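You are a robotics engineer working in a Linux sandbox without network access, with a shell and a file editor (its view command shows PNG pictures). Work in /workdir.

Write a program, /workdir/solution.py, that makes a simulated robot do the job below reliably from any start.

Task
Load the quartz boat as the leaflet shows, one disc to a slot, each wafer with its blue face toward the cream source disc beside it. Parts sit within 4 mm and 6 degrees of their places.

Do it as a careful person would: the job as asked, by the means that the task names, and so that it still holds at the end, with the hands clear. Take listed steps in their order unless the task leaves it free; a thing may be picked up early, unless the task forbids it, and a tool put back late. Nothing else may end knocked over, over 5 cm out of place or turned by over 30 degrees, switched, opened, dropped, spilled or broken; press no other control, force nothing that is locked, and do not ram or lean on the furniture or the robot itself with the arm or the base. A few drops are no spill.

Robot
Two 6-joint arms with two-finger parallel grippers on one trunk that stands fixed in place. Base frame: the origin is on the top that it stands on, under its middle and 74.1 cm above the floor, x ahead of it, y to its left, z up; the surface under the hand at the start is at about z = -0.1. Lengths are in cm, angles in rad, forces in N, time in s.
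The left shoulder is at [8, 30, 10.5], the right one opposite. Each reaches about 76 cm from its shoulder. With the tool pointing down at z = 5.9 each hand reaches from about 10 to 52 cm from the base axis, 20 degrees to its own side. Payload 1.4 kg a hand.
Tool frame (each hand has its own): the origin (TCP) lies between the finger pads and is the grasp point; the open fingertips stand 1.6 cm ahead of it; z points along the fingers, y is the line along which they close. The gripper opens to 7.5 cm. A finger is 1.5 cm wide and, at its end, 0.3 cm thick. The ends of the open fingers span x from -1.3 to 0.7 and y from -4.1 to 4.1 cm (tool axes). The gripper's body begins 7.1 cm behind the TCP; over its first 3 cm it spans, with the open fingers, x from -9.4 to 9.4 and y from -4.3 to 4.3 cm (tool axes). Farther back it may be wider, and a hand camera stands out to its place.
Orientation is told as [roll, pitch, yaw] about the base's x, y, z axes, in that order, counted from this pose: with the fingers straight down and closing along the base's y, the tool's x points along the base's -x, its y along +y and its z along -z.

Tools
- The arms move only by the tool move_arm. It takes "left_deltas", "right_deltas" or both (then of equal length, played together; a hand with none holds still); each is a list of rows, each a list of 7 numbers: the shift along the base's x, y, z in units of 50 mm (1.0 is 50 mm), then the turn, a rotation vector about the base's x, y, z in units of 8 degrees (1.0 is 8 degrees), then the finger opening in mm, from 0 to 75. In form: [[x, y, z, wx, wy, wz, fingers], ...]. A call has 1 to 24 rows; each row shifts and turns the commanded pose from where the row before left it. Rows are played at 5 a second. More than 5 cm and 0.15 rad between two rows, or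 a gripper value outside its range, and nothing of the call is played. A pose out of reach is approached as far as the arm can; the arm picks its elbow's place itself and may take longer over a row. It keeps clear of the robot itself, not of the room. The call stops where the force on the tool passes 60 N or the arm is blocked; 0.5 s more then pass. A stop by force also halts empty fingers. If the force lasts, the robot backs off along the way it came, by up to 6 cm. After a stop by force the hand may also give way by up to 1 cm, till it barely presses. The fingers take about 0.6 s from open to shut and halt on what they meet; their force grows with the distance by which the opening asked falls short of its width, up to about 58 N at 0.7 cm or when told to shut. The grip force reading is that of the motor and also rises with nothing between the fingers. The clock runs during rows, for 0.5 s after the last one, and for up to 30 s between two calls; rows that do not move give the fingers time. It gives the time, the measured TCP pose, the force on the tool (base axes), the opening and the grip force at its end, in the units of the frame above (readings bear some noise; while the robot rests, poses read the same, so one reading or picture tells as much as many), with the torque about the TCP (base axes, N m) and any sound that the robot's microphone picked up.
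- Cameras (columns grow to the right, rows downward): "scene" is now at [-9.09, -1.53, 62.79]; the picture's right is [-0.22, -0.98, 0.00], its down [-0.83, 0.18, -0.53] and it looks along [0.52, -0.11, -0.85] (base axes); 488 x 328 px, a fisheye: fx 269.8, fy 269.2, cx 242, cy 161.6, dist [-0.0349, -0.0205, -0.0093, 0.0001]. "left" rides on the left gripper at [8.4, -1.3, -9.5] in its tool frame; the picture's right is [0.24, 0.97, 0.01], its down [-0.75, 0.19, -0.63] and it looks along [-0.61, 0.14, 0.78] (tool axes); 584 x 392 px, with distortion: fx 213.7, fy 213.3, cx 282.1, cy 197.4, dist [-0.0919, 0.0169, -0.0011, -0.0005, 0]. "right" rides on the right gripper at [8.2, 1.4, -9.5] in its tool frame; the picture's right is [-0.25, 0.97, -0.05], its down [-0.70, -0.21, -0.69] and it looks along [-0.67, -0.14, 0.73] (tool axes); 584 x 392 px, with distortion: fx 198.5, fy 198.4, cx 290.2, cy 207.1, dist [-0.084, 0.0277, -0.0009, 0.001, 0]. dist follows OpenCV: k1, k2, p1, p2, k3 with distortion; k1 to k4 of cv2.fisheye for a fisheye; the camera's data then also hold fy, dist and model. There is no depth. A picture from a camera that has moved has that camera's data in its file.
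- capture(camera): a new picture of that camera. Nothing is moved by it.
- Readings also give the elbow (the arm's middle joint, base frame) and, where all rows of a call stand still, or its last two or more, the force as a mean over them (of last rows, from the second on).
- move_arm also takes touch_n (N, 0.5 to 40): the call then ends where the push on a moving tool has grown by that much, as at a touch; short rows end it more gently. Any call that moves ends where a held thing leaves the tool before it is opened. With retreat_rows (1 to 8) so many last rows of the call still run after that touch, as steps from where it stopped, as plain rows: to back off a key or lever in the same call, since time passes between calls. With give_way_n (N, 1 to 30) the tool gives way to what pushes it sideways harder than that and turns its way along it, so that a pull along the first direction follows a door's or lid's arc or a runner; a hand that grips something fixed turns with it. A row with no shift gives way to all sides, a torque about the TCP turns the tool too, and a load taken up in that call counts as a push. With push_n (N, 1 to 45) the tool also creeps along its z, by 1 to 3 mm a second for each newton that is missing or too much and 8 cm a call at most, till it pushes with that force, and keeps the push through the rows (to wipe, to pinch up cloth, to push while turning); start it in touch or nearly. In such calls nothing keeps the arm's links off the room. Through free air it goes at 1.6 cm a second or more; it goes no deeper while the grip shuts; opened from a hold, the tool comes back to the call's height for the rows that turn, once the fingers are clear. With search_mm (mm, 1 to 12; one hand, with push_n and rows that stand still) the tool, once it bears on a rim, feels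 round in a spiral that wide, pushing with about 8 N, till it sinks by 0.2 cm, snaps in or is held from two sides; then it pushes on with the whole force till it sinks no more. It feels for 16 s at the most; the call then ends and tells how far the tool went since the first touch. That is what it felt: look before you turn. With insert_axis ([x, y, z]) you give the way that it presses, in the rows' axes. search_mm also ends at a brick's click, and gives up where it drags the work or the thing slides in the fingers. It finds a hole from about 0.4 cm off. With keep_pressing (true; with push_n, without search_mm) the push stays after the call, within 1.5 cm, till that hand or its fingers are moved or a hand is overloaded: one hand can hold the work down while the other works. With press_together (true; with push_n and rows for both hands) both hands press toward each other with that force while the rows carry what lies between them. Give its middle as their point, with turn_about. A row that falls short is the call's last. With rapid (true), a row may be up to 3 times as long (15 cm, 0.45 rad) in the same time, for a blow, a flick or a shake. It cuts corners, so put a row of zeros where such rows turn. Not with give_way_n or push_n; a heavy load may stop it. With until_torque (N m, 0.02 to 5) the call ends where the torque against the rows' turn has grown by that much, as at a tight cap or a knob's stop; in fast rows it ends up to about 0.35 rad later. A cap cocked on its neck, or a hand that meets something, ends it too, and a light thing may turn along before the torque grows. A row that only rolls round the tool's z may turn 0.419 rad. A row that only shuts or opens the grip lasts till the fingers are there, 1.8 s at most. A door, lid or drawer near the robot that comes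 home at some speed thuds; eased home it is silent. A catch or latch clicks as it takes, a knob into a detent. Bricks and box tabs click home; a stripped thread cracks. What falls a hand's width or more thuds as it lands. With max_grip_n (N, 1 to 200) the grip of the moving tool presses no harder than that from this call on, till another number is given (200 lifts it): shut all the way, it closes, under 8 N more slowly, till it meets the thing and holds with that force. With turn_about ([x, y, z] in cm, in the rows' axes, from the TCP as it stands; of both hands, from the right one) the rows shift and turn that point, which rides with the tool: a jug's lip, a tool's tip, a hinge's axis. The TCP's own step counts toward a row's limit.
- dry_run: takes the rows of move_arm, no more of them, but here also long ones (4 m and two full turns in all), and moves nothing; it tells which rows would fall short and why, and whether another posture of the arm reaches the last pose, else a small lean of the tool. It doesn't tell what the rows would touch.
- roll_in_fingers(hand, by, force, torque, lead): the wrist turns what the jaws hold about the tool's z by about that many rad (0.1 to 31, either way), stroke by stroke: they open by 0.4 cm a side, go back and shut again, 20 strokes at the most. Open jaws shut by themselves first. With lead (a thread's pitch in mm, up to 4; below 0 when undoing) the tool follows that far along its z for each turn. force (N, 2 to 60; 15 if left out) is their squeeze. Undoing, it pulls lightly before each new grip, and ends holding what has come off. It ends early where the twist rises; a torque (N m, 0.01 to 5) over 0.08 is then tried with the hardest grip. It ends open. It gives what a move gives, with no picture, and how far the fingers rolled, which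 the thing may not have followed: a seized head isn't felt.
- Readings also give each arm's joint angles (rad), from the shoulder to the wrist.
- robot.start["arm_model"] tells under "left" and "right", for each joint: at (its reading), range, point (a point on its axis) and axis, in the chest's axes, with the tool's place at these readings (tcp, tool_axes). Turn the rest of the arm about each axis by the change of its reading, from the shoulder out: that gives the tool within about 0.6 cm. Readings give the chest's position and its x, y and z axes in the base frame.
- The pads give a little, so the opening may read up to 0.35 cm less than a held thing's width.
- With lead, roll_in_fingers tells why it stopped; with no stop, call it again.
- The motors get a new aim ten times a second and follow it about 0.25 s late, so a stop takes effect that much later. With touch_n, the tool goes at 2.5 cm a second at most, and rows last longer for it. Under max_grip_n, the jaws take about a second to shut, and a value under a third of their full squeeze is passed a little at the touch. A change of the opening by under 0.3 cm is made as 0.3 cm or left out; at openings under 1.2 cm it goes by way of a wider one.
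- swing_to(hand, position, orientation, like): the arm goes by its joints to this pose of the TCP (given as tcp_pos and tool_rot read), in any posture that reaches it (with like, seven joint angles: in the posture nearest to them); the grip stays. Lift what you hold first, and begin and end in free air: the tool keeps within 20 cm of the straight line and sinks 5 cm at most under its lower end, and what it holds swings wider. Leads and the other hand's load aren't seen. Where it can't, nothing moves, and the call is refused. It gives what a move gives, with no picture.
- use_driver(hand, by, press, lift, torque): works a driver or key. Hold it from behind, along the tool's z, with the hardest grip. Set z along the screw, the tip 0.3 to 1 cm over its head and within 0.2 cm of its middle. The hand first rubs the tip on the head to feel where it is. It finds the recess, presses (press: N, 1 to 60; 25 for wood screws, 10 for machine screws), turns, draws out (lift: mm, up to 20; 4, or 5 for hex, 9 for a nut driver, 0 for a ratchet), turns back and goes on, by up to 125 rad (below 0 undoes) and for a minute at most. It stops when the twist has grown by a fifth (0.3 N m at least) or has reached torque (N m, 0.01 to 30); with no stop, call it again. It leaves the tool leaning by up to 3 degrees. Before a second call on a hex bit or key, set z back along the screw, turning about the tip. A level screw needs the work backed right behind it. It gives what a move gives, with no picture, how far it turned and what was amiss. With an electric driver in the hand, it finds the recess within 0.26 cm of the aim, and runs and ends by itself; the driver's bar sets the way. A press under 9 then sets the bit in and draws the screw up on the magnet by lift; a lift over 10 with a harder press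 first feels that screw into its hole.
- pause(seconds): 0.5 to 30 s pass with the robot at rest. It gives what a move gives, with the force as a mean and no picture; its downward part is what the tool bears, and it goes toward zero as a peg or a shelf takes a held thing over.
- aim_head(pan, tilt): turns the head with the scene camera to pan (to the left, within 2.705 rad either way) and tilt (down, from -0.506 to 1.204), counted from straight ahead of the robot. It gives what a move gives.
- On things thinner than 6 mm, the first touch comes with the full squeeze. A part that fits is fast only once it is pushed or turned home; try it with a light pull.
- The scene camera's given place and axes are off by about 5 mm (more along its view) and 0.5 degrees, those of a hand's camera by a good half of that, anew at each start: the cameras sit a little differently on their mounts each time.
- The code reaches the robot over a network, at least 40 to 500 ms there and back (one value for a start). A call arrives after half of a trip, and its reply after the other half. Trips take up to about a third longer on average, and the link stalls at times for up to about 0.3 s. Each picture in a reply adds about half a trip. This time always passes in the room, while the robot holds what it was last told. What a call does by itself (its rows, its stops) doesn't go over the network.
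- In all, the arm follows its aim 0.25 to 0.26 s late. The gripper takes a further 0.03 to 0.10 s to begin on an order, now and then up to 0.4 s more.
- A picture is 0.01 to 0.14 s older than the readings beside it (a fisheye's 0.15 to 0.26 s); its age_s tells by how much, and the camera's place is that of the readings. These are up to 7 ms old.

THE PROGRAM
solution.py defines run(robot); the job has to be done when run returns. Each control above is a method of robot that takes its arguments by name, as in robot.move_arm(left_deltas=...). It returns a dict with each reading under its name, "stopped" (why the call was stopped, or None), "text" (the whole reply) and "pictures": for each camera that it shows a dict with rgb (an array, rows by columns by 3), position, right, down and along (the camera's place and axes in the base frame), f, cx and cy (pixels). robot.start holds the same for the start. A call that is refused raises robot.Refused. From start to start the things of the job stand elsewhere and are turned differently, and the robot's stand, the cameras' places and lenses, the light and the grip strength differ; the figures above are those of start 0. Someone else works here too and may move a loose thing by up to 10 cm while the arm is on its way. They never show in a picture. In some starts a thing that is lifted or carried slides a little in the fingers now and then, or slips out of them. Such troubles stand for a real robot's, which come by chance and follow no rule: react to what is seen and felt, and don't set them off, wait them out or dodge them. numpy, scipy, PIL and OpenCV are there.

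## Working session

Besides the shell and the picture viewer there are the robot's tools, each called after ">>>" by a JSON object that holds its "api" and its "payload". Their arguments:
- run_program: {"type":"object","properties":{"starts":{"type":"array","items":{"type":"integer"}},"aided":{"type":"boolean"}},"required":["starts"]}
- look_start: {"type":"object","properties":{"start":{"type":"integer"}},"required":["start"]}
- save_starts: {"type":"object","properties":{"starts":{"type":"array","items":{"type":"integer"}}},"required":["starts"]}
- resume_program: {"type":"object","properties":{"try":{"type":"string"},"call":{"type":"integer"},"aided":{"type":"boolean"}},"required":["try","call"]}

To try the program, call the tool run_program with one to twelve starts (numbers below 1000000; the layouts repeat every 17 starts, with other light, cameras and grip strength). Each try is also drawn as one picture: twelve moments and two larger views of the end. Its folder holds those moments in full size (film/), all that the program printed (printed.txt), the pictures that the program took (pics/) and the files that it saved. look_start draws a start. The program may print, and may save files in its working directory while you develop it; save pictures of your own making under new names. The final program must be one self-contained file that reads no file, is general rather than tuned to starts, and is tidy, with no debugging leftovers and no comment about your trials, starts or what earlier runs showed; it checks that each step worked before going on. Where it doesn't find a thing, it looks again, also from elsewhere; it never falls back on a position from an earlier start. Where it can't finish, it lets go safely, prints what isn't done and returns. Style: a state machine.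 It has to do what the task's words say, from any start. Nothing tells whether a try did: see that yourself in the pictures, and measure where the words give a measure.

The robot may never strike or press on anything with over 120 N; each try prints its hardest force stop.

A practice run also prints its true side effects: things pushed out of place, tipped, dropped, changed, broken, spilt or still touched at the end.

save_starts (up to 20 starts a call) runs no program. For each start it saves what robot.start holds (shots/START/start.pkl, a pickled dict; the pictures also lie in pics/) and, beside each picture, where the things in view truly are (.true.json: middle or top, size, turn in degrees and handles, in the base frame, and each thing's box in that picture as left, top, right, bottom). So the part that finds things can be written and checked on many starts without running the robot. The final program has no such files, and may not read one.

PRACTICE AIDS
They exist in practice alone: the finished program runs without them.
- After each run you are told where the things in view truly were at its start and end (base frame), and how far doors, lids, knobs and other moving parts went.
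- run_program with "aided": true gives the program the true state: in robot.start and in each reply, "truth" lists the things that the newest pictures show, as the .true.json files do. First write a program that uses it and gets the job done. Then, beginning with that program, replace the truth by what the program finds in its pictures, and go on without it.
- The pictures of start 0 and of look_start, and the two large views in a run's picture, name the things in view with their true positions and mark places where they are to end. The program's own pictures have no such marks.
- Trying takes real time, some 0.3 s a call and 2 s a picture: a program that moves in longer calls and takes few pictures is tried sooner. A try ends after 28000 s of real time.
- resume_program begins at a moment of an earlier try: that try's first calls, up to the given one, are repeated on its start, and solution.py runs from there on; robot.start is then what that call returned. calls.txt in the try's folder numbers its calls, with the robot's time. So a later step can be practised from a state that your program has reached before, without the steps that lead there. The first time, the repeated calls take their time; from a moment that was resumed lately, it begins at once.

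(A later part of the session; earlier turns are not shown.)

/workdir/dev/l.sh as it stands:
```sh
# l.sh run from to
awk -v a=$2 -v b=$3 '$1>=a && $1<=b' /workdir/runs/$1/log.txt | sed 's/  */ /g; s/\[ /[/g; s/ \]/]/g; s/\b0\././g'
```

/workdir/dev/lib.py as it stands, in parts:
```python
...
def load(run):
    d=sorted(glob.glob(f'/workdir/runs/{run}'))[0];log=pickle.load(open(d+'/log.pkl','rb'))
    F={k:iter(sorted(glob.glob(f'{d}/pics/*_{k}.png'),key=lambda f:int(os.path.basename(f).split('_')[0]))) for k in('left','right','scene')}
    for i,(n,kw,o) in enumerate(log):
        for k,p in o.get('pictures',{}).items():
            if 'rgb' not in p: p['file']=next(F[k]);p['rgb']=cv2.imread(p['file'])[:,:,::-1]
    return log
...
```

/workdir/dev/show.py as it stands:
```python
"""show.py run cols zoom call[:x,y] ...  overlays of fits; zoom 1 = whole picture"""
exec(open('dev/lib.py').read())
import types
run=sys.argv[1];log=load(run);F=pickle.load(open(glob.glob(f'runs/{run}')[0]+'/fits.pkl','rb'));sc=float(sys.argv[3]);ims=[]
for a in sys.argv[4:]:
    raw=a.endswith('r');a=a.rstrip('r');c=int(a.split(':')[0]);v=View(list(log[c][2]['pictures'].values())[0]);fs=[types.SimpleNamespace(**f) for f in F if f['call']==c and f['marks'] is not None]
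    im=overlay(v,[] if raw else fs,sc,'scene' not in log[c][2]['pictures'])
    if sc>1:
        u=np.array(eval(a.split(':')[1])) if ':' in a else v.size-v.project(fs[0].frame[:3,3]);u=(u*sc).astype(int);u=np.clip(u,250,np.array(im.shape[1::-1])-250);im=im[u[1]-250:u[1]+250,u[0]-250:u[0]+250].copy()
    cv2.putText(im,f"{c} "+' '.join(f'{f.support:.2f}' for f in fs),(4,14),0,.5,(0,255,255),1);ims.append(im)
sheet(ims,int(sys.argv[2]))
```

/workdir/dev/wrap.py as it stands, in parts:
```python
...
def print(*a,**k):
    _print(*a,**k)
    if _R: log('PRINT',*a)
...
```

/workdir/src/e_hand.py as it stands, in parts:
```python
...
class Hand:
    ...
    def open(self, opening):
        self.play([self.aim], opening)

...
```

>>> {"api": "run_program", "payload": {"starts": [9,10,11,12,14,15,16,30], "aided": true}}

```text
start 9: the program ran to its end; ended at 798 s after 440 calls; force stops 0; side effects: none; picture: runs/009_start9/film.png
truly, at the start (base frame, cm): carbide baffle middle [29.5, -45.4, 5.7], turned -49.0 degrees; device wafer middle [20.3, 4.2, 5.5], turned 0.0 degrees; source disc middle [28.0, -46.7, 5.7], turned -49.0 degrees; device wafer middle [20.4, 6.3, 5.5], turned 0.0 degrees; device wafer middle [20.4, 8.3, 5.5], turned 0.0 degrees; source disc middle [34.1, -41.4, 5.7], turned 131.0 degrees; device wafer middle [20.4, 10.4, 5.5], turned 0.0 degrees; device wafer middle [20.4, 12.4, 5.5], turned 0.0 degrees; source disc middle [32.5, -42.8, 5.7], turned 131.0 degrees; device wafer middle [20.4, 14.4, 5.5], turned 0.0 degrees; carbide baffle middle [31.0, -44.1, 5.7], turned 131.0 degrees; transfer cassette middle [31.0, -44.1, 2.1], turned -139.0 degrees; transfer cassette middle [20.4, 9.3, 2.1], turned -90.0 degrees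; cleanroom wipe middle [8.5, -95.2, 11.8], its own corners [[16.9, -88.4, 11.8], [2.2, -87.0, 11.9], [0.4, -101.6, 11.8], [15.0, -102.9, 12.3]], 100% lying open; swab tub middle [74.2, 36.2, 7.0], turned -48.0 degrees; wafer carrier middle [55.2, -76.9, 0.4], turned -96.0 degrees
truly, at the end (base frame, cm): carbide baffle middle [30.5, -26.5, 6.4], turned -9.0 degrees; device wafer middle [32.7, -12.5, 6.3], turned 171.0 degrees; source disc middle [33.0, -10.4, 6.4], turned -9.0 degrees; device wafer middle [31.7, -18.5, 6.3], turned 171.0 degrees; device wafer middle [30.8, -24.5, 6.3], turned 171.0 degrees; source disc middle [31.1, -22.5, 6.4], turned 171.0 degrees; device wafer middle [31.4, -20.5, 6.3], turned -9.0 degrees; device wafer middle [32.4, -14.5, 6.3], turned -9.0 degrees; source disc middle [32.0, -16.4, 6.4], turned 171.0 degrees; device wafer middle [33.3, -8.4, 6.3], turned -9.0 degrees; carbide baffle middle [33.6, -6.4, 6.4], turned 171.0 degrees; quartz boat middle [31.8, -18.0, 2.8], turned -99.0 degrees

start 10: the program ran to its end; ended at 969 s after 506 calls; force stops 0; side effects: none; picture: runs/009_start10/film.png
truly, at the start (base frame, cm): carbide baffle middle [30.0, -15.1, 5.7], turned 2.0 degrees; device wafer middle [42.7, 46.3, 5.6], turned 23.0 degrees; source disc middle [29.9, -13.1, 5.7], turned 2.0 degrees; device wafer middle [41.9, 48.3, 5.6], turned 23.0 degrees; device wafer middle [41.0, 50.2, 5.6], turned 23.0 degrees; source disc middle [29.9, -11.0, 5.7], turned 2.0 degrees; device wafer middle [40.2, 52.1, 5.6], turned 23.0 degrees; device wafer middle [39.4, 54.0, 5.6], turned 23.0 degrees; source disc middle [29.8, -8.9, 5.7], turned 2.0 degrees; device wafer middle [38.6, 55.9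, 5.6], turned 23.0 degrees; carbide baffle middle [29.8, -6.8, 5.7], turned 2.0 degrees; transfer cassette middle [40.6, 51.2, 2.1], turned -67.0 degrees; transfer cassette middle [29.9, -11.0, 2.1], turned -88.0 degrees; wafer carrier middle [63.3, -39.5, 0.4], turned -92.0 degrees; quartz boat middle [36.4, 17.8, 2.9], turned -95.0 degrees; cleanroom wipe middle [17.9, -60.6, 11.8], its own corners [[25.8, -53.3, 11.8], [11.0, -52.8, 11.8], [10.2, -67.5, 11.8], [24.9, -67.9, 12.3]], 100% lying open
truly, at the end (base frame, cm): carbide baffle middle [37.5, 29.8, 6.5], turned 178.0 degrees; device wafer middle [36.4, 17.3, 6.4], turned 175.0 degrees; source disc middle [36.0, 13.1, 6.5], turned 175.0 degrees; device wafer middle [37.0, 23.5, 6.4], turned 174.0 degrees; device wafer middle [37.3, 27.6, 6.4], turned -6.0 degrees; source disc middle [36.6, 19.3, 6.5], turned 174.0 degrees; device wafer middle [36.8, 21.4, 6.4], turned -5.0 degrees; device wafer middle [36.2, 15.2, 6.4], turned -5.0 degrees; source disc middle [37.2, 25.6, 6.5], turned -177.0 degrees; device wafer middle [35.8, 11.0, 6.4], turned 175.0 degrees; carbide baffle middle [35.6, 9.0, 6.5], turned 177.0 degrees; quartz boat middle [36.4, 17.8, 2.9], turned -95.0 degrees

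start 11: the program ran to its end; ended at 478 s after 292 calls; force stops 0; side effects: db wafer5 is still touched; picture: runs/009_start11/film.png
truly, at the start (base frame, cm): carbide baffle middle [46.8, -37.8, 5.6], turned 23.0 degrees; device wafer middle [35.9, 14.7, 5.4], turned 31.0 degrees; source disc middle [46.0, -35.9, 5.6], turned 23.0 degrees; device wafer middle [34.8, 16.5, 5.4], turned 31.0 degrees; device wafer middle [33.7, 18.4, 5.4], turned 31.0 degrees; source disc middle [45.2, -33.9, 5.6], turned 23.0 degrees; device wafer middle [32.6, 20.2, 5.4], turned 31.0 degrees; device wafer middle [31.5, 22.0, 5.4], turned 31.0 degrees; source disc middle [44.3, -32.0, 5.6], turned 23.0 degrees; device wafer middle [30.4, 23.8, 5.4], turned 31.0 degrees; carbide baffle middle [43.5, -30.0, 5.6], turned 23.0 degrees; transfer cassette middle [45.2, -33.9, 1.9], turned -67.0 degrees; transfer cassette middle [33.2, 19.3, 1.9], turned -59.0 degrees; quartz boat middle [34.5, -5.7, 2.6], turned -85.0 degrees; leaflet middle [62.9, -8.3, 12.4], turned -89.0 degrees; swab tub middle [64.8, 57.9, 6.4], turned -120.0 degrees
truly, at the end (base frame, cm): carbide baffle middle [46.8, -37.8, 5.6], turned 23.0 degrees; device wafer middle [35.9, 14.7, 5.4], turned 31.0 degrees; source disc middle [34.6, -10.5, 6.5], turned 5.0 degrees; device wafer middle [34.8, 16.6, 5.4], turned 31.0 degrees; device wafer middle [33.7, 18.4, 5.4], turned 31.0 degrees; source disc middle [33.6, 2.2, 6.5], turned 5.0 degrees; device wafer middle [32.6, 20.2, 5.4], turned 31.0 degrees; device wafer middle [34.7, -12.6, 6.4], turned -175.0 degrees; source disc middle [34.1, -4.2, 6.5], turned 5.0 degrees; device wafer middle [34.3, -6.3, 6.4], turned -175.0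 degrees; carbide baffle middle [43.5, -30.0, 5.6], turned 23.0 degrees; quartz boat middle [34.3, -5.7, 2.8], turned -85.0 degrees; transfer cassette middle [45.2, -33.9, 1.9], turned -67.0 degrees; leaflet middle [62.9, -8.3, 12.4], turned -89.0 degrees; transfer cassette middle [33.1, 19.3, 1.9], turned -59.0 degrees
PLACE: the right hand does not line up

start 12: the program ran to its end; ended at 251 s after 114 calls; force stops 0; side effects: db disc2 is still touched; picture: runs/009_start12/film.png
truly, at the start (base frame, cm): carbide baffle middle [36.1, -22.9, 6.0], turned -36.0 degrees; device wafer middle [24.4, 29.4, 5.9], turned 3.0 degrees; source disc middle [37.3, -21.1, 6.0], turned -36.0 degrees; device wafer middle [24.3, 31.6, 5.9], turned 3.0 degrees; device wafer middle [24.1, 33.7, 5.9], turned 3.0 degrees; source disc middle [38.6, -19.4, 6.0], turned -36.0 degrees; device wafer middle [24.0, 35.9, 5.9], turned 3.0 degrees; device wafer middle [23.9, 38.0, 5.9], turned 3.0 degrees; source disc middle [39.8, -17.6, 6.0], turned -36.0 degrees; device wafer middle [23.8, 40.1, 5.9], turned 3.0 degrees; carbide baffle middle [41.1, -15.9, 6.0], turned -36.0 degrees; transfer cassette middle [38.6, -19.4, 2.3], turned -126.0 degrees; transfer cassette middle [24.1, 34.8, 2.3], turned -87.0 degrees; wafer carrier middle [62.0, -44.1, 0.6], turned -85.0 degrees; quartz boat middle [28.3, 9.4, 3.1], turned -88.0 degrees; leaflet middle [53.4, 18.4, 12.2], turned -94.0 degrees
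truly, at the end (base frame, cm): carbide baffle middle [36.1, -22.9, 6.0], turned -36.0 degrees; device wafer middle [24.4, 29.4, 5.9], turned 3.0 degrees; source disc middle [37.3, -21.1, 6.0], turned -36.0 degrees; device wafer middle [24.3, 31.6, 5.9], turned 3.0 degrees; device wafer middle [24.1, 33.7, 5.9], turned 3.0 degrees; source disc middle [32.6, 4.5, 17.8], turned 2.0 degrees; device wafer middle [24.0, 35.9, 5.9], turned 3.0 degrees; device wafer middle [23.9, 38.0, 5.9], turned 3.0 degrees; source disc middle [28.0, 17.5, 6.8], turned 2.0 degrees; device wafer middle [23.8, 40.1, 5.9], turned 3.0 degrees; carbide baffle middle [41.1, -15.9, 6.0], turned -36.0 degrees; quartz boat middle [28.3, 9.4, 3.1], turned -88.0 degrees; leaflet middle [53.4, 18.4, 12.2], turned -94.0 degrees; transfer cassette middle [38.6, -19.4, 2.3], turned -126.0 degrees; transfer cassette middle [24.1, 34.8, 2.3], turned -87.0 degrees
PLACE: the boat is not where it was

start 14: the program ran to its end; ended at 519 s after 270 calls; force stops 0; side effects: db wafer5 is still touched; picture: runs/009_start14/film.png
truly, at the start (base frame, cm): carbide baffle middle [30.4, -47.8, 5.7], turned -26.0 degrees; device wafer middle [33.2, 13.9, 5.6], turned -25.0 degrees; source disc middle [31.4, -45.8, 5.7], turned -26.0 degrees; device wafer middle [34.1, 15.9, 5.6], turned -25.0 degrees; device wafer middle [35.0, 17.9, 5.6], turned -25.0 degrees; source disc middle [32.3, -43.8, 5.7], turned -26.0 degrees; device wafer middle [35.9, 19.8, 5.6], turned -25.0 degrees; device wafer middle [36.9, 21.8, 5.6], turned -25.0 degrees; source disc middle [33.3, -41.9, 5.7], turned -26.0 degrees; device wafer middle [37.8, 23.8, 5.6], turned -25.0 degrees; carbide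 baffle middle [34.3, -39.9, 5.7], turned -26.0 degrees; transfer cassette middle [35.5, 18.9, 1.9], turned -115.0 degrees; transfer cassette middle [32.4, -43.8, 1.9], turned -116.0 degrees; swab tub middle [60.1, 48.3, 6.7], turned -48.0 degrees; cleanroom wipe middle [24.8, -95.5, 11.5], its own corners [[31.4, -87.0, 11.5], [16.7, -88.9, 11.5], [18.3, -103.5, 11.5], [32.9, -101.5, 12.0]], 100% lying open
truly, at the end (base frame, cm): carbide baffle middle [30.4, -47.7, 5.7], turned -26.0 degrees; device wafer middle [33.2, 13.9, 5.6], turned -25.0 degrees; source disc middle [29.6, -7.0, 6.5], turned 4.0 degrees; device wafer middle [34.1, 15.9, 5.6], turned -25.0 degrees; device wafer middle [35.0, 17.9, 5.6], turned -25.0 degrees; source disc middle [30.5, -20.1, 6.6], turned 4.0 degrees; device wafer middle [35.9, 19.9, 5.6], turned -25.0 degrees; device wafer middle [30.4, -22.2, 6.7], turned -176.0 degrees; source disc middle [30.0, -13.5, 6.6], turned 4.0 degrees; device wafer middle [29.9, -11.3, 6.4], turned 4.0 degrees; carbide baffle middle [34.3, -39.9, 5.7], turned -26.0 degrees; quartz boat middle [30.1, -15.1, 2.7], turned -86.0 degrees; transfer cassette middle [32.3, -43.8, 1.9], turned -116.0 degrees; leaflet middle [54.4, -20.4, 12.1], turned -76.0 degrees; transfer cassette middle [35.5, 18.9, 1.9], turned -115.0 degrees
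PLACE: the right hand does not line up

start 15: the program ran to its end; ended at 920 s after 593 calls; force stops 0; side effects: none; picture: runs/009_start15/film.png
truly, at the start (base frame, cm): carbide baffle middle [39.9, -42.1, 6.0], turned 3.0 degrees; device wafer middle [26.8, 14.1, 5.9], turned -10.0 degrees; source disc middle [39.8, -40.0, 6.0], turned 3.0 degrees; device wafer middle [27.1, 16.2, 5.9], turned -10.0 degrees; device wafer middle [27.5, 18.3, 5.9], turned -10.0 degrees; source disc middle [39.7, -37.9, 6.0], turned 3.0 degrees; device wafer middle [27.9, 20.4, 5.9], turned -10.0 degrees; device wafer middle [28.3, 22.5, 5.9], turned -10.0 degrees; source disc middle [39.6, -35.7, 6.0], turned 3.0 degrees; device wafer middle [28.7, 24.6, 5.9], turned -10.0 degrees; carbide baffle middle [39.4, -33.6, 6.0], turned 3.0 degrees; transfer cassette middle [39.7, -37.9, 2.2], turned -87.0 degrees; transfer cassette middle [27.7, 19.3, 2.2], turned -100.0 degrees; quartz boat middle [33.5, -9.4, 3.0], turned -83.0 degrees; swab tub middle [60.4, 54.1, 6.4], turned -135.0 degrees; leaflet middle [62.6, 1.3, 13.8], turned -86.0 degrees
truly, at the end (base frame, cm): carbide baffle middle [32.1, 2.9, 6.8], turned 7.0 degrees; device wafer middle [33.9, -12.0, 6.7], turned 7.0 degrees; source disc middle [34.1, -14.2, 6.8], turned 7.0 degrees; device wafer middle [33.1, -5.6, 6.7], turned 6.0 degrees; device wafer middle [34.4, -16.2, 6.7], turned -173.0 degrees; source disc middle [33.4, -7.8, 6.8], turned 7.0 degrees; device wafer middle [32.9, -3.5, 6.7], turned -173.0 degrees; device wafer middle [32.4, 0.8, 6.7], turned 7.0 degrees; source disc middle [32.6, -1.3, 6.8], turned 7.0 degrees; device wafer middle [33.6, -9.9, 6.7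], turned -173.0 degrees; carbide baffle middle [34.6, -18.5, 6.8], turned 7.0 degrees; transfer cassette middle [39.6, -37.8, 2.3], turned -87.0 degrees; transfer cassette middle [27.7, 19.4, 2.3], turned -100.0 degrees

start 16: the program ran to its end; ended at 323 s after 185 calls; force stops 0; side effects: db wafer6 is still touched; picture: runs/009_start16/film.png
truly, at the start (base frame, cm): carbide baffle middle [34.2, -44.5, 5.2], turned -33.0 degrees; device wafer middle [28.7, 14.4, 5.1], turned -33.0 degrees; source disc middle [35.4, -42.8, 5.2], turned -33.0 degrees; device wafer middle [29.9, 16.2, 5.1], turned -33.0 degrees; device wafer middle [31.0, 17.9, 5.1], turned -33.0 degrees; source disc middle [36.5, -41.0, 5.2], turned -33.0 degrees; device wafer middle [32.2, 19.7, 5.1], turned -33.0 degrees; device wafer middle [33.3, 21.4, 5.1], turned -33.0 degrees; source disc middle [37.7, -39.3, 5.2], turned -33.0 degrees; device wafer middle [34.5, 23.2, 5.1], turned -33.0 degrees; carbide baffle middle [38.8, -37.6, 5.2], turned -33.0 degrees; transfer cassette middle [31.6, 18.8, 1.5], turned -123.0 degrees; transfer cassette middle [36.5, -41.0, 1.5], turned -123.0 degrees; cleanroom wipe middle [20.2, -92.0, 11.2], its own corners [[27.8, -84.4, 11.2], [13.1, -84.4, 11.2], [12.7, -99.2, 11.2], [27.4, -99.1, 11.7]], 100% lying open; swab tub middle [74.5, 44.0, 6.3], turned -99.0 degrees; quartz boat middle [36.0, -13.0, 2.3], turned -93.0 degrees
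truly, at the end (base frame, cm): carbide baffle middle [34.2, -44.5, 5.2], turned -33.0 degrees; device wafer middle [28.7, 14.4, 5.1], turned -33.0 degrees; source disc middle [35.7, -17.7, 5.9], turned -3.0 degrees; device wafer middle [29.9, 16.2, 5.1], turned -33.0 degrees; device wafer middle [31.0, 17.9, 5.1], turned -33.0 degrees; source disc middle [36.1, -11.4, 5.9], turned -3.0 degrees; device wafer middle [32.2, 19.7, 5.1], turned -33.0 degrees; device wafer middle [33.3, 21.4, 5.1], turned -33.0 degrees; source disc middle [36.4, -5.2, 6.0], turned -3.0 degrees; device wafer middle [35.9, -13.3, 17.6], turned 177.0 degrees; carbide baffle middle [38.8, -37.6, 5.2], turned -33.0 degrees; quartz boat middle [36.0, -13.0, 2.3], turned -93.0 degrees; leaflet middle [63.5, -12.9, 13.3], turned -97.0 degrees; transfer cassette middle [36.5, -41.0, 1.5], turned -123.0 degrees; transfer cassette middle [31.6, 18.8, 1.5], turned -123.0 degrees
truly, parts that move: wafer unit top drawer slides from 0 (shut) to 408 (open) mm: 0 at the start, 0 to 0 on the way, 0 at the end
PLACE: the boat is not where it was

start 30: the program ran to its end; ended at 201 s after 97 calls; force stops 0; side effects: db disc3 is still touched; db disc3 does not stay where it was left; picture: runs/009_start30/film.png
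truly, at the start (base frame, cm): carbide baffle middle [32.8, -42.6, 5.8], turned -2.0 degrees; device wafer middle [40.7, 12.2, 5.7], turned 3.0 degrees; source disc middle [32.8, -40.5, 5.8], turned -2.0 degrees; device wafer middle [40.6, 14.3, 5.7], turned 3.0 degrees; device wafer middle [40.5, 16.3, 5.7], turned 3.0 degrees; source disc middle [32.9, -38.5, 5.8], turned -2.0 degrees; device wafer middle [40.4, 18.4, 5.7], turned 3.0 degrees; device wafer middle [40.3, 20.4, 5.7], turned 3.0 degrees; source disc middle [33.0, -36.4, 5.8], turned -2.0 degrees; device wafer middle [40.2, 22.5, 5.7], turned 3.0 degrees; carbide baffle middle [33.1, -34.3, 5.8], turned -2.0 degrees; transfer cassette middle [32.9, -38.5, 2.2], turned -92.0 degrees; transfer cassette middle [40.4, 17.3, 2.2], turned -87.0 degrees; quartz boat middle [28.6, -9.5, 3.0], turned -105.0 degrees; leaflet middle [56.1, -4.4, 12.5], turned -111.0 degrees; swab tub middle [77.7, 39.0, 6.3], turned -153.0 degrees
truly, at the end (base frame, cm): device wafer middle [40.7, 12.2, 5.7], turned 3.0 degrees; source disc middle [32.8, -40.5, 5.8], turned -2.0 degrees; device wafer middle [40.6, 14.3, 5.7], turned 3.0 degrees; device wafer middle [40.5, 16.3, 5.7], turned 3.0 degrees; source disc middle [32.9, -38.5, 5.8], turned -2.0 degrees; device wafer middle [40.4, 18.4, 5.7], turned 3.0 degrees; device wafer middle [40.3, 20.4, 5.7], turned 3.0 degrees; source disc middle [29.5, -8.2, 7.4], turned -50.0 degrees; device wafer middle [40.2, 22.5, 5.7], turned 3.0 degrees; carbide baffle middle [33.1, -34.3, 5.8], turned -2.0 degrees; quartz boat middle [28.8, -9.7, 3.4], turned -105.0 degrees; transfer cassette middle [40.4, 17.3, 2.2], turned -87.0 degrees; leaflet middle [56.1, -4.4, 12.5],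 turned -111.0 degrees; transfer cassette middle [32.9, -38.5, 2.2], turned -92.0 degrees
PLACE: the boat is not where it was
```

```bash
cd /workdir; sh dev/l.sh 009_start30 60 100 | cut -c1-200; echo; sh dev/l.sh 009_start12 100 120 | cut -c1-200; echo; sh dev/l.sh 009_start16 176 190 | cut -c1-200
```

```text
61 fit blue cassette 191 .95 chi 1.5 [-.26 -.08 -.01 .05 -.06 -.11] sd [.13 .13 .1 .02 .02 .03]
61 r off [.16 3.21] [.18 -.04 .24 2.26 -.14 2.27] F [3.1, -.9, 4.8]
62 r off [.06 .18] [-.08 -.26 .05 -.15 .06 .1] F [.4, .3, 1.4]
63 fit blue cassette 185 .91 chi 1.2 [-.17 -. .09 -.06 -.01 -.05] sd [.13 .13 .1 .01 .02 .03]
63 r off [.12 .18] [-.09 -.13 -.05 -.12 .12 .13] F [.4, .3, 1.4]
63 r off [.14 3.] [-.09 -.13 -.05 .62 .13 2.93] F [.4, .3, 1.4]
64 r off [.08 .15] [.16 .16 -.52 .04 .04 .14] F [.0, -1.3, .9]
65 r off [.05 .03] [.07 .14 -.07 -.02 .04 .01] F [1.3, -1.1, .2]
66 fit blue cassette 180 .92 chi 1.4 [-.16 -.06 .17 -.08 -.03 -.05] sd [.13 .12 .1 .01 .02 .02]
66 r off [.14 .05] [.09 .26 -.27 .02 .13 .04] F [1.3, -1.1, .2]
67 r off [.02 .05] [-.19 -.08 .01 -.01 .01 -.05] F [.0, .2, .2]
68 fit blue cassette 184 .94 chi .8 [-.05 -.03 .05 -.04 . .] sd [.12 .11 .09 .01 .02 .02]
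68 r off [.05 .05] [-.26 -.06 -.02 -.01 .03 -.05] F [.0, .2, .2]
70 fit source disc 64 .85 chi 5.0 [-.01 -1.16 -4.88 .41 -.03 .01] sd [.68 .16 .13 .01 .21 .22]
70 fit blue cassette 166 .95 chi .4 [-.04 -.03 -.01 -.01 -.01 -.01] sd [.11 .11 .09 .01 .02 .02]
72 fit source disc 66 .89 chi 1.3 [.02 .35 -.23 .03 -.02 .03] sd [.74 .15 .12 .01 .19 .22]
72 fit blue cassette 162 .92 chi .9 [-.09 -.07 .06 -.01 -.01 -.03] sd [.11 .11 .09 .01 .02 .03]
74 fit source disc 63 .85 chi 1.2 [.06 .24 -.19 .02 .03 .06] sd [.79 .16 .14 .01 .18 .21]
74 fit blue cassette 117 .93 chi 1.3 [-.14 -.11 -.13 .12 -.09 -.05] sd [.11 .12 .13 .02 .04 .04]
74 grip [3.41 -.09 4.02 -.03 -.11 -.09] w .15 25.2
74 == CARRY
74 grip [3.41 -.09 4.02 -.03 -.11 -.09] w .15 25.2
74 == PLACE right 78 ('blue cassette', 1) -> 5
77 fit source disc 67 .93 chi .8 [-.08 .01 -.11 -.02 -.05 -.04] sd [.83 .11 .15 .01 .21 .18]
77 fit boat 144 .98 chi 2.3 [-.21 .12 .15 -.08 -.2 .06] sd [.15 .13 .05 .02 .01 .03]
78 r off [.21 1.51] [.05 -.26 -.05 -1.15 -.21 .96] F [2.3, -.7, 2.7]
79 r off [.02 .03] [-.07 -.13 -.12 -. -.01 -.02] F [-.7, .0, .9]
80 fit source disc 66 .92 chi .9 [-.1 -.03 -.13 -.01 -.08 -.04] sd [.87 .11 .15 .01 .19 .17]
80 fit boat 224 .98 chi 2.3 [-.28 -.13 -.16 .07 -.01 .02] sd [.11 .09 .04 .01 .01 .01]
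80 r off [.08 .08] [-.18 -.22 -.17 .07 .06 .] F [-.7, .0, .9]
80 r off [.03 .85] [-.18 -.22 -.17 -.67 -.02 .51] F [-.7, .0, .9]
81 r off [.1 .03] [-.07 .12 .07 .02 .09 -.02] F [-.3, -.3, .6]
82 fit source disc 67 .93 chi .7 [-.07 -.06 -.08 -.01 -.06 -.01] sd [.92 .11 .15 .01 .19 .16]
82 fit boat 229 .98 chi 1.5 [-.08 -.03 -.13 . .07 .01] sd [.09 .07 .03 .01 .01 .01]
82 r off [.12 .12] [-.15 .15 .13 .1 .1 .06] F [-.3, -.3, .6]
82 r off [.07 .48] [-.15 .15 .13 -.32 .05 .35] F [-.3, -.3, .6]
83 r off [.13 .43] [-.31 -.15 -.12 -.32 .11 .29] F [-1.7, -2.1, 1.8]
84 r off [.16 .46] [-.34 -.34 -.28 -.35 .13 .27] F [-2.7, .4, 3.6]
85 r off [.21 .44] [-.51 -.8 .15 -.33 .17 .25] F [-5.4, 1.6, 4.5]
87 fit source disc 67 .94 chi .8 [-.09 -. -.15 -.01 -.07 -.01] sd [.95 .11 .15 .01 .18 .15]
87 fit boat 225 .97 chi 3.9 [-.53 -.01 -.2 .05 .12 -.01] sd [.11 .08 .04 .01 .01 .02]
87 r off [.23 .48] [-.51 -1.01 .08 -.24 .19 .37] F [-4.6, -.2, 5.0]
88 r off [.22 .43] [-.51 -.65 .27 -.25 .18 .33] F [-8.0, 1.5, 5.9]
89 r off [.21 .41] [-.59 -.82 .06 -.24 .18 .29] F [-8.2, 2.1, 7.5]
90 r off [.18 .36] [-.5 -.52 .15 -.22 .15 .26] F [-8.8, 1.7, 8.2]
92 fit source disc 67 .93 chi 1.0 [-.09 .02 -.17 -.02 -.06 -.01] sd [.99 .12 .15 .01 .18 .15]
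92 fit boat 158 .68 chi 3.3 [-.45 .02 -.31 .08 .07 -.15] sd [.13 .09 .05 .01 .01 .02]
92 r off [.3 .52] [-.71 -.65 .23 -.32 .25 .38] F [-11.5, .0, 9.8]
93 r off [.19 .98] [.52 -1.61 -.93 -.87 .13 -.33] F [-4.4, 1.0, 8.7]
94 r off [.22 .68] [-.29 -1.39 -1.41 -.57 .13 -.27] F [-2.0, 2.7, 7.7]
95 r off [.25 .43] [-.21 .63 -.49 .37 .22 -.18] F [-3.8, -.1, 7.1]
97 fit source disc 70 .99 chi 2.1 [.1 -.25 .43 -.05 -.01 .11] sd [1.02 .11 .15 .01 .16 .14]
97 fit boat 102 .48 chi 2.8 [-.1 -.41 -.17 .19 .15 -.1] sd [.14 .09 .05 .02 .01 .02]
97 PRINT PLACE: the boat is not where it was
97 cpu 14.530933253

101 fit blue cassette 177 .95 chi 2.2 [-.15 -.43 .05 .14 -.02 -.19] sd [.13 .13 .1 .02 .02 .03]
101 r off [.11 3.66] [.5 5.17 -.54 3.27 -.06 1.18] F [-3.8, -3.1, -3.5]
102 r off [.04 .16] [.2 .25 .13 .12 -.03 .09] F [-.3, .8, 1.0]
103 fit blue cassette 165 .92 chi .8 [-.03 -.1 .07 . -. -.04] sd [.13 .13 .1 .02 .03 .03]
103 r off [.05 .19] [.21 .28 .05 .13 -.03 .12] F [-.3, .8, 1.0]
103 r off [.05 3.06] [.21 .28 .05 .9 -.03 2.91] F [-.3, .8, 1.0]
104 r off [.09 .25] [.08 .13 .08 -.09 -.08 .23] F [-1.0, .5, 2.5]
105 r off [.04 .14] [-.18 -.07 .1 -.09 -.03 -.11] F [-.3, -.6, -.5]
106 fit blue cassette 155 .89 chi 1.4 [-.06 -.21 -.02 .09 -.01 -.1] sd [.13 .13 .11 .02 .03 .03]
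106 r off [.1 .05] [.06 -. -.02 -.04 -.09 -.03] F [-.3, -.6, -.5]
108 fit source disc 68 .89 chi .3 [-.01 -.11 -.28 .02 -.03 .04] sd [.67 .17 .15 .02 .13 .14]
108 fit blue cassette 125 .89 chi .7 [-.01 -.05 -.03 -. .01 -.03] sd [.13 .13 .11 .02 .03 .03]
110 fit source disc 68 .89 chi 1.7 [.17 .21 .15 -.01 .04 .1] sd [.72 .15 .15 .02 .12 .13]
110 fit blue cassette 138 .96 chi .9 [-. -.14 -.03 .07 .03 -.03] sd [.12 .12 .11 .02 .03 .03]
112 fit source disc 67 .88 chi .7 [.08 -.04 .08 -.01 .06 -.02] sd [.76 .16 .13 .02 .12 .13]
112 fit blue cassette 79 .96 chi 1.3 [-.09 -.22 -.02 .12 -.04 -.08] sd [.13 .14 .14 .02 .04 .05]
112 grip [.01 -.24 .09 -.08 -. -.06] w .14 23.7
112 == CARRY
112 grip [.01 -.24 .09 -.08 -. -.06] w .14 23.7
112 == PLACE right 78 ('blue cassette', 2) -> 8
114 fit source disc 60 .80 chi .6 [.05 -.04 -.04 -. .06 -.05] sd [.8 .16 .16 .02 .12 .13]
114 fit boat 24 .68 chi 1.1 [.05 .25 .02 -.11 -.02 .11] sd [.13 .1 .13 .02 .06 .04]
114 PRINT PLACE: the boat is not where it was
114 cpu 16.671926815

176 fit wafer 75 .81 chi .8 [. -.05 -.2 -.04 . -.03] sd [.85 .12 .1 .02 .15 .06]
176 r off [.01 .03] [-.09 .02 -.12 -.03 . -.] F [-.4, -1.9, -1.1]
178 fit wafer 68 .83 chi .6 [-.06 -.03 .06 -.01 -.01 .1] sd [.67 .14 .1 .02 .17 .07]
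181 fit wafer 71 .87 chi .3 [-. -.1 -.04 -.01 -. -.] sd [.72 .13 .1 .02 .16 .07]
181 grip [-.04 -.06 .07 -.08 -.01 -.04] w .04 26.9
181 == CARRY
181 grip [-.04 -.06 .07 -.08 -.01 -.04] w .04 26.9
181 == PLACE right 61 ('white cassette', 0) -> 6
185 fit wafer 76 .93 chi .7 [.1 -.09 .04 . .04 -.02] sd [.76 .12 .1 .02 .15 .06]
185 fit boat 21 .88 chi .3 [-.03 -.02 .04 -.01 -.02 -.02] sd [.12 .18 .16 .07 .06 .04]
185 PRINT PLACE: the boat is not where it was
185 cpu 23.633033486
```

View /workdir/runs/009_start30/film.png

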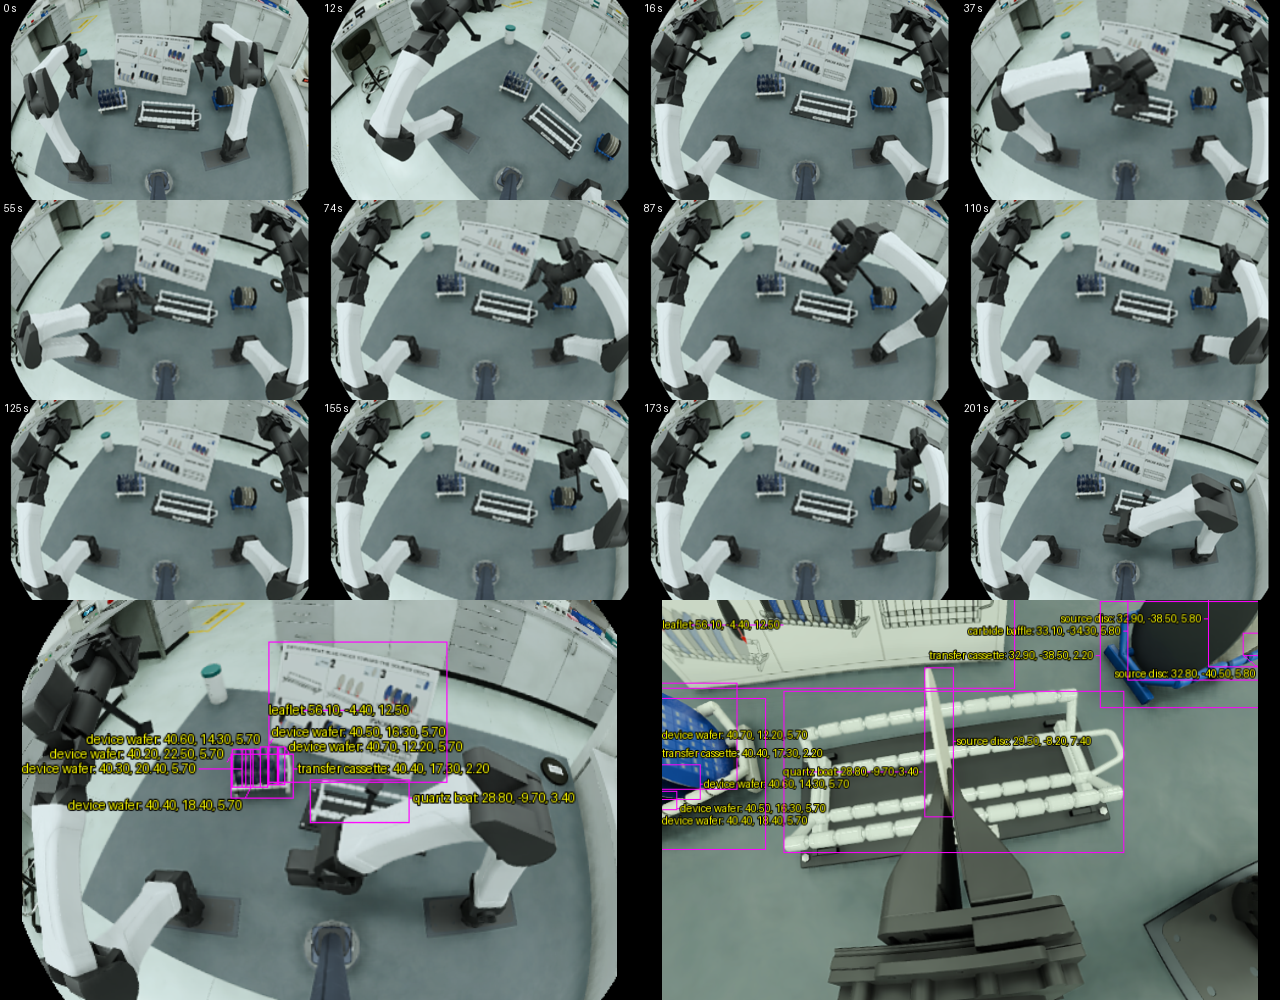

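```bash
cd /workdir && export OMP_NUM_THREADS=1 OPENBLAS_NUM_THREADS=1; rm -f tmp/a.png; python dev/show.py 009_start30 3 3 68:300,170 70:300,170 77:300,170 82:300,170 87:300,170 97:300,170; python - <<'E'
exec(open('dev/lib.py').read())
log=load('009_start30')
for c in (68,70,72,77,80,82,87,92,97):
    for t in log[c][2].get('truth',[]):
        if t['name'] in('quartz boat',) or (t['name']=='source disc' and (c>72 and t['centre'][1]>-20 or c<=72 and abs(t['centre'][1]+36.4)<1)): print(c,{k:v for k,v in t.items() if k not in('box','boxes')})
E
```

```text
68 {'name': 'source disc', 'centre': [33.0, -36.4, 5.8], 'size': [9.4, 9.3, 0.2], 'yaw': -2.0, 'tilt': 90, 'foot_top_z': [1.2, 10.5]}
68 {'name': 'quartz boat', 'centre': [28.6, -9.5, 3.0], 'size': [27.5, 10.4, 4.7], 'yaw': -105.0, 'tilt': 0, 'foot_top_z': [0.6, 5.3]}
70 {'name': 'source disc', 'centre': [33.0, -36.4, 5.8], 'size': [9.4, 9.3, 0.2], 'yaw': -3.0, 'tilt': 90, 'foot_top_z': [1.2, 10.5]}
70 {'name': 'quartz boat', 'centre': [28.6, -9.5, 3.0], 'size': [27.5, 10.4, 4.7], 'yaw': -105.0, 'tilt': 0, 'foot_top_z': [0.6, 5.3]}
72 {'name': 'source disc', 'centre': [32.7, -36.3, 8.5], 'size': [9.4, 9.3, 0.2], 'yaw': -2.0, 'tilt': 90, 'foot_top_z': [3.7, 13.2]}
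72 {'name': 'quartz boat', 'centre': [28.6, -9.5, 3.0], 'size': [27.5, 10.4, 4.7], 'yaw': -105.0, 'tilt': 0, 'foot_top_z': [0.6, 5.3]}
77 {'name': 'source disc', 'centre': [32.8, -9.5, 17.8], 'size': [9.4, 9.3, 0.2], 'yaw': -149.0, 'tilt': 95, 'foot_top_z': [12.7, 22.8]}
77 {'name': 'quartz boat', 'centre': [28.6, -9.5, 3.0], 'size': [27.5, 10.4, 4.7], 'yaw': -105.0, 'tilt': 0, 'foot_top_z': [0.6, 5.3]}
80 {'name': 'source disc', 'centre': [29.0, -8.4, 8.2], 'size': [9.4, 9.3, 0.2], 'yaw': -145.0, 'tilt': 95, 'foot_top_z': [3.2, 13.2]}
80 {'name': 'quartz boat', 'centre': [28.6, -9.5, 3.0], 'size': [27.5, 10.4, 4.7], 'yaw': -105.0, 'tilt': 0, 'foot_top_z': [0.6, 5.3]}
82 {'name': 'source disc', 'centre': [29.1, -8.3, 7.3], 'size': [9.4, 9.3, 0.2], 'yaw': -146.0, 'tilt': 95, 'foot_top_z': [2.3, 12.4]}
82 {'name': 'quartz boat', 'centre': [28.7, -9.5, 3.0], 'size': [27.5, 10.4, 4.7], 'yaw': -105.0, 'tilt': 0, 'foot_top_z': [0.6, 5.3]}
87 {'name': 'source disc', 'centre': [29.1, -8.3, 7.3], 'size': [9.4, 9.3, 0.2], 'yaw': -138.0, 'tilt': 95, 'foot_top_z': [2.3, 12.2]}
87 {'name': 'quartz boat', 'centre': [28.7, -9.5, 3.1], 'size': [27.5, 10.4, 4.7], 'yaw': -105.0, 'tilt': 1, 'foot_top_z': [0.6, 5.5]}
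92 {'name': 'source disc', 'centre': [29.3, -8.2, 7.4], 'size': [9.4, 9.3, 0.2], 'yaw': -138.0, 'tilt': 95, 'foot_top_z': [2.4, 12.4]}
92 {'name': 'quartz boat', 'centre': [28.8, -9.5, 3.2], 'size': [27.5, 10.4, 4.7], 'yaw': -105.0, 'tilt': 2, 'foot_top_z': [0.6, 5.7]}
97 {'name': 'source disc', 'centre': [29.5, -8.2, 7.4], 'size': [9.4, 9.3, 0.2], 'yaw': -50.0, 'tilt': 94, 'foot_top_z': [2.2, 12.5]}
97 {'name': 'quartz boat', 'centre': [28.8, -9.7, 3.4], 'size': [27.5, 10.4, 4.7], 'yaw': -105.0, 'tilt': 6, 'foot_top_z': [0.5, 6.3]}
```

View /workdir/tmp/a.png

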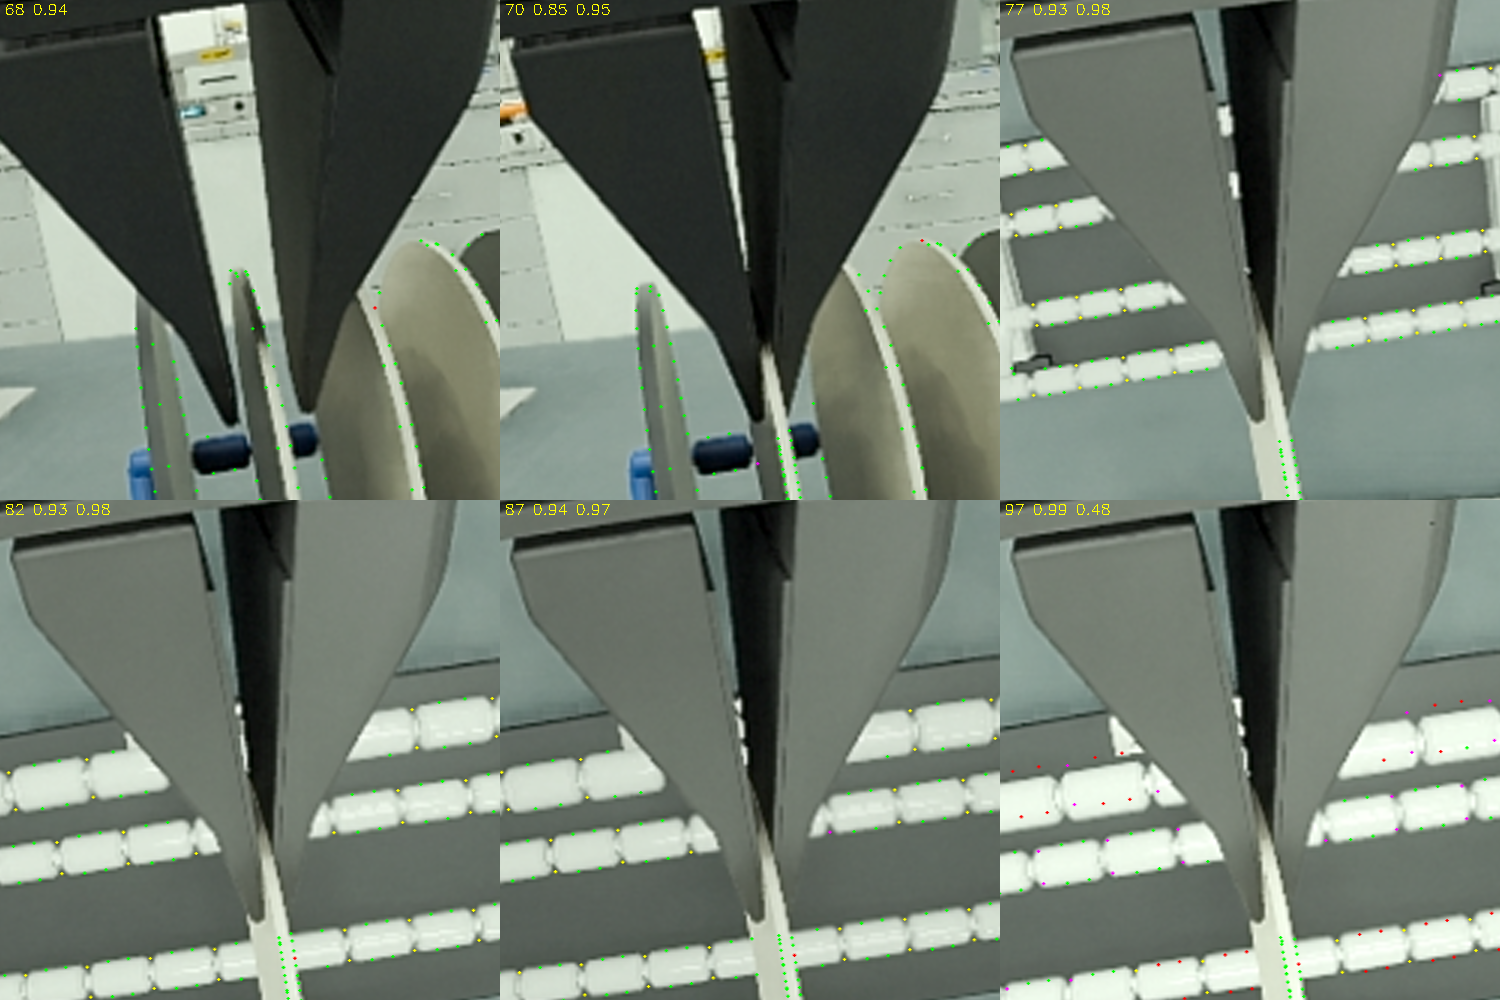

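```bash
cd /workdir && for s in 9 10 11 12 14 15 16; do echo start $s; grep -h "grip \[" runs/009_start$s/log.txt | sed 's/  */ /g; s/\[ /[/g; s/ \]/]/g; s/\b0\././g' | awk '!s[$1]++' | cut -d' ' -f1,3- | tr '\n' ';' | cut -c1-1100; echo; grep -h "not seen\|not see\|!!" runs/009_start$s/log.txt | cut -c1-200; done
```

```text
start 9
75 [-.04 -.11 .13 -.13 -.01 .03] w .13 28.2;110 [.04 .09 .03 .1 -. .] w .11 37.2;142 [-.03 -.04 .17 -. -.01 -.03] w .13 28.3;183 [.26 .06 -.5 -.04 . -.07] w .05 11.9;219 [-.11 -.12 -.03 -.02 -.02 .06] w .05 11.8;262 [-.02 .1 .22 .08 -.01 -.01] w .0 54.6;294 [.21 -.27 .37 -.07 .05 .16] w .07 3.3;323 [.15 -.22 .32 -.05 .03 .02] w .09 .2;355 [.21 -.33 .36 -.15 .03 .06] w .02 39.0;386 [.01 .02 .19 .01 -.01 -.04] w .25 28.7;415 [-.01 -.18 .19 .06 -.01 -.] w .23 28.5;

start 10
78 [-.08 -.02 .02 -.02 -. -.06] w .14 25.0;117 [-. .12 -.01 .16 . -.02] w .14 24.6;147 [.07 .16 -.04 .21 . .04] w .12 24.6;177 [-.05 -.1 .05 .1 -.01 .03] w .0 57.7;194 [-.01 -.24 -.37 -.21 .02 .01] w .0 58.0;235 [.04 .15 .13 .1 -.01 .02] w .02 24.8;265 [-.07 .18 .14 -.11 -.02 .02] w .02 35.0;295 [-.17 .26 -.02 .05 -.04 .06] w .0 57.7;327 [-.25 .08 .16 -.11 -.05 .08] w .1 1.9;343 [.1 .03 -.09 .03 .01 .04] w .02 40.2;357 [-.36 .02 -.07 .08 -.04 .13] w .0 49.0;388 [-.51 .25 .6 .45 -.06 .24] w .1 1.3;408 [-.23 -.07 -.03 -.04 . .03] w .02 42.6;448 [-.02 .1 .09 .18 .02 -.11] w .24 23.8;484 [.01 .02 -.03 . .01 -.02] w .24 24.3;

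start 11
72 [.02 -.15 .16 -.02 -.01 -.05] w .13 29.1;110 [.02 .12 .16 .12 -. .04] w .12 28.2;153 [.1 .15 -.15 .17 .01 .12] w .13 28.5;189 [-.02 .01 -.02 -.06 -.01 -.09] w .01 54.8;204 [-.05 -.1 .05 -.13 -.02 -.13] w .02 37.3;240 [.02 .02 .04 -. -.01 -.07] w .07 10.7;257 [. -.07 .06 -.09 -.01 -.09] w .02 40.6;

start 12
83 [.08 .32 -.02 .09 -. .08] w .12 24.9;112 [.01 -.24 .09 -.08 -. -.06] w .14 23.7;

start 14
75 [-.01 .03 .07 .13 .01 -.03] w .14 25.4;103 [-.06 -.12 .04 -.04 -. -.13] w .15 26.5;130 [-.11 .05 -.07 .03 -.01 -.07] w .14 25.9;163 [-.41 -.4 .14 .17 -.04 .24] w .01 43.5;203 [-.4 -.15 -.23 -.1 -.04 .16] w .09 1.5;217 [.04 .12 .19 .15 .01 .07] w .06 14.8;231 [-.01 -.12 .07 .03 . -.06] w .04 23.1;244 [.04 .11 . .14 -. .1] w .03 28.8;

start 15
74 [.12 .24 .19 .18 . -.01] w .12 23.9;119 [.1 -. .15 -.02 .01 -.05] w .14 24.8;153 [.09 -. .12 -. . -.01] w .14 24.2;185 [-.31 -.09 -.06 -.01 -.04 .05] w .09 7.9;201 [.23 .02 .2 .03 .01 .09] w .03 38.1;226 [-.25 .14 -.2 .07 -.01 .04] w .03 36.4;272 [.17 .04 .26 .01 .02 -.05] w .03 37.5;310 [.1 -.09 .18 -.1 .01 -.08] w .0 57.7;325 [.19 .02 .12 .03 .01 .05] w .03 40.0;350 [.11 -.12 -.05 -.08 .01 .02] w .0 46.9;382 [-.14 .28 .04 -.09 -.02 -.03] w .09 2.8;395 [-.16 -.13 .15 -.08 -.03 -.14] w .03 41.8;414 [-.05 -.11 -.18 -.09 .03 -.15] w .0 52.5;457 [-.06 .19 .12 -.03 . -.06] w .09 2.8;496 [-.03 -.18 .15 -. .01 -.1] w .09 7.0;530 [.15 -.11 .21 -.09 -. .05] w .26 30.5;567 [.26 .1 .22 .04 . .1] w .26 25.0;

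start 16
74 [.02 -.02 .13 .04 -.01 -.] w .13 26.0;108 [-.04 -.09 .08 .04 -.01 -.04] w .11 40.1;139 [-.06 .12 .03 .05 -.01 -.01] w .13 26.1;169 [-. -.17 -.33 -.08 -.02 -.06] w .09 4.4;181 [-.04 -.06 .07 -.08 -.01 -.04] w .04 26.9;
```

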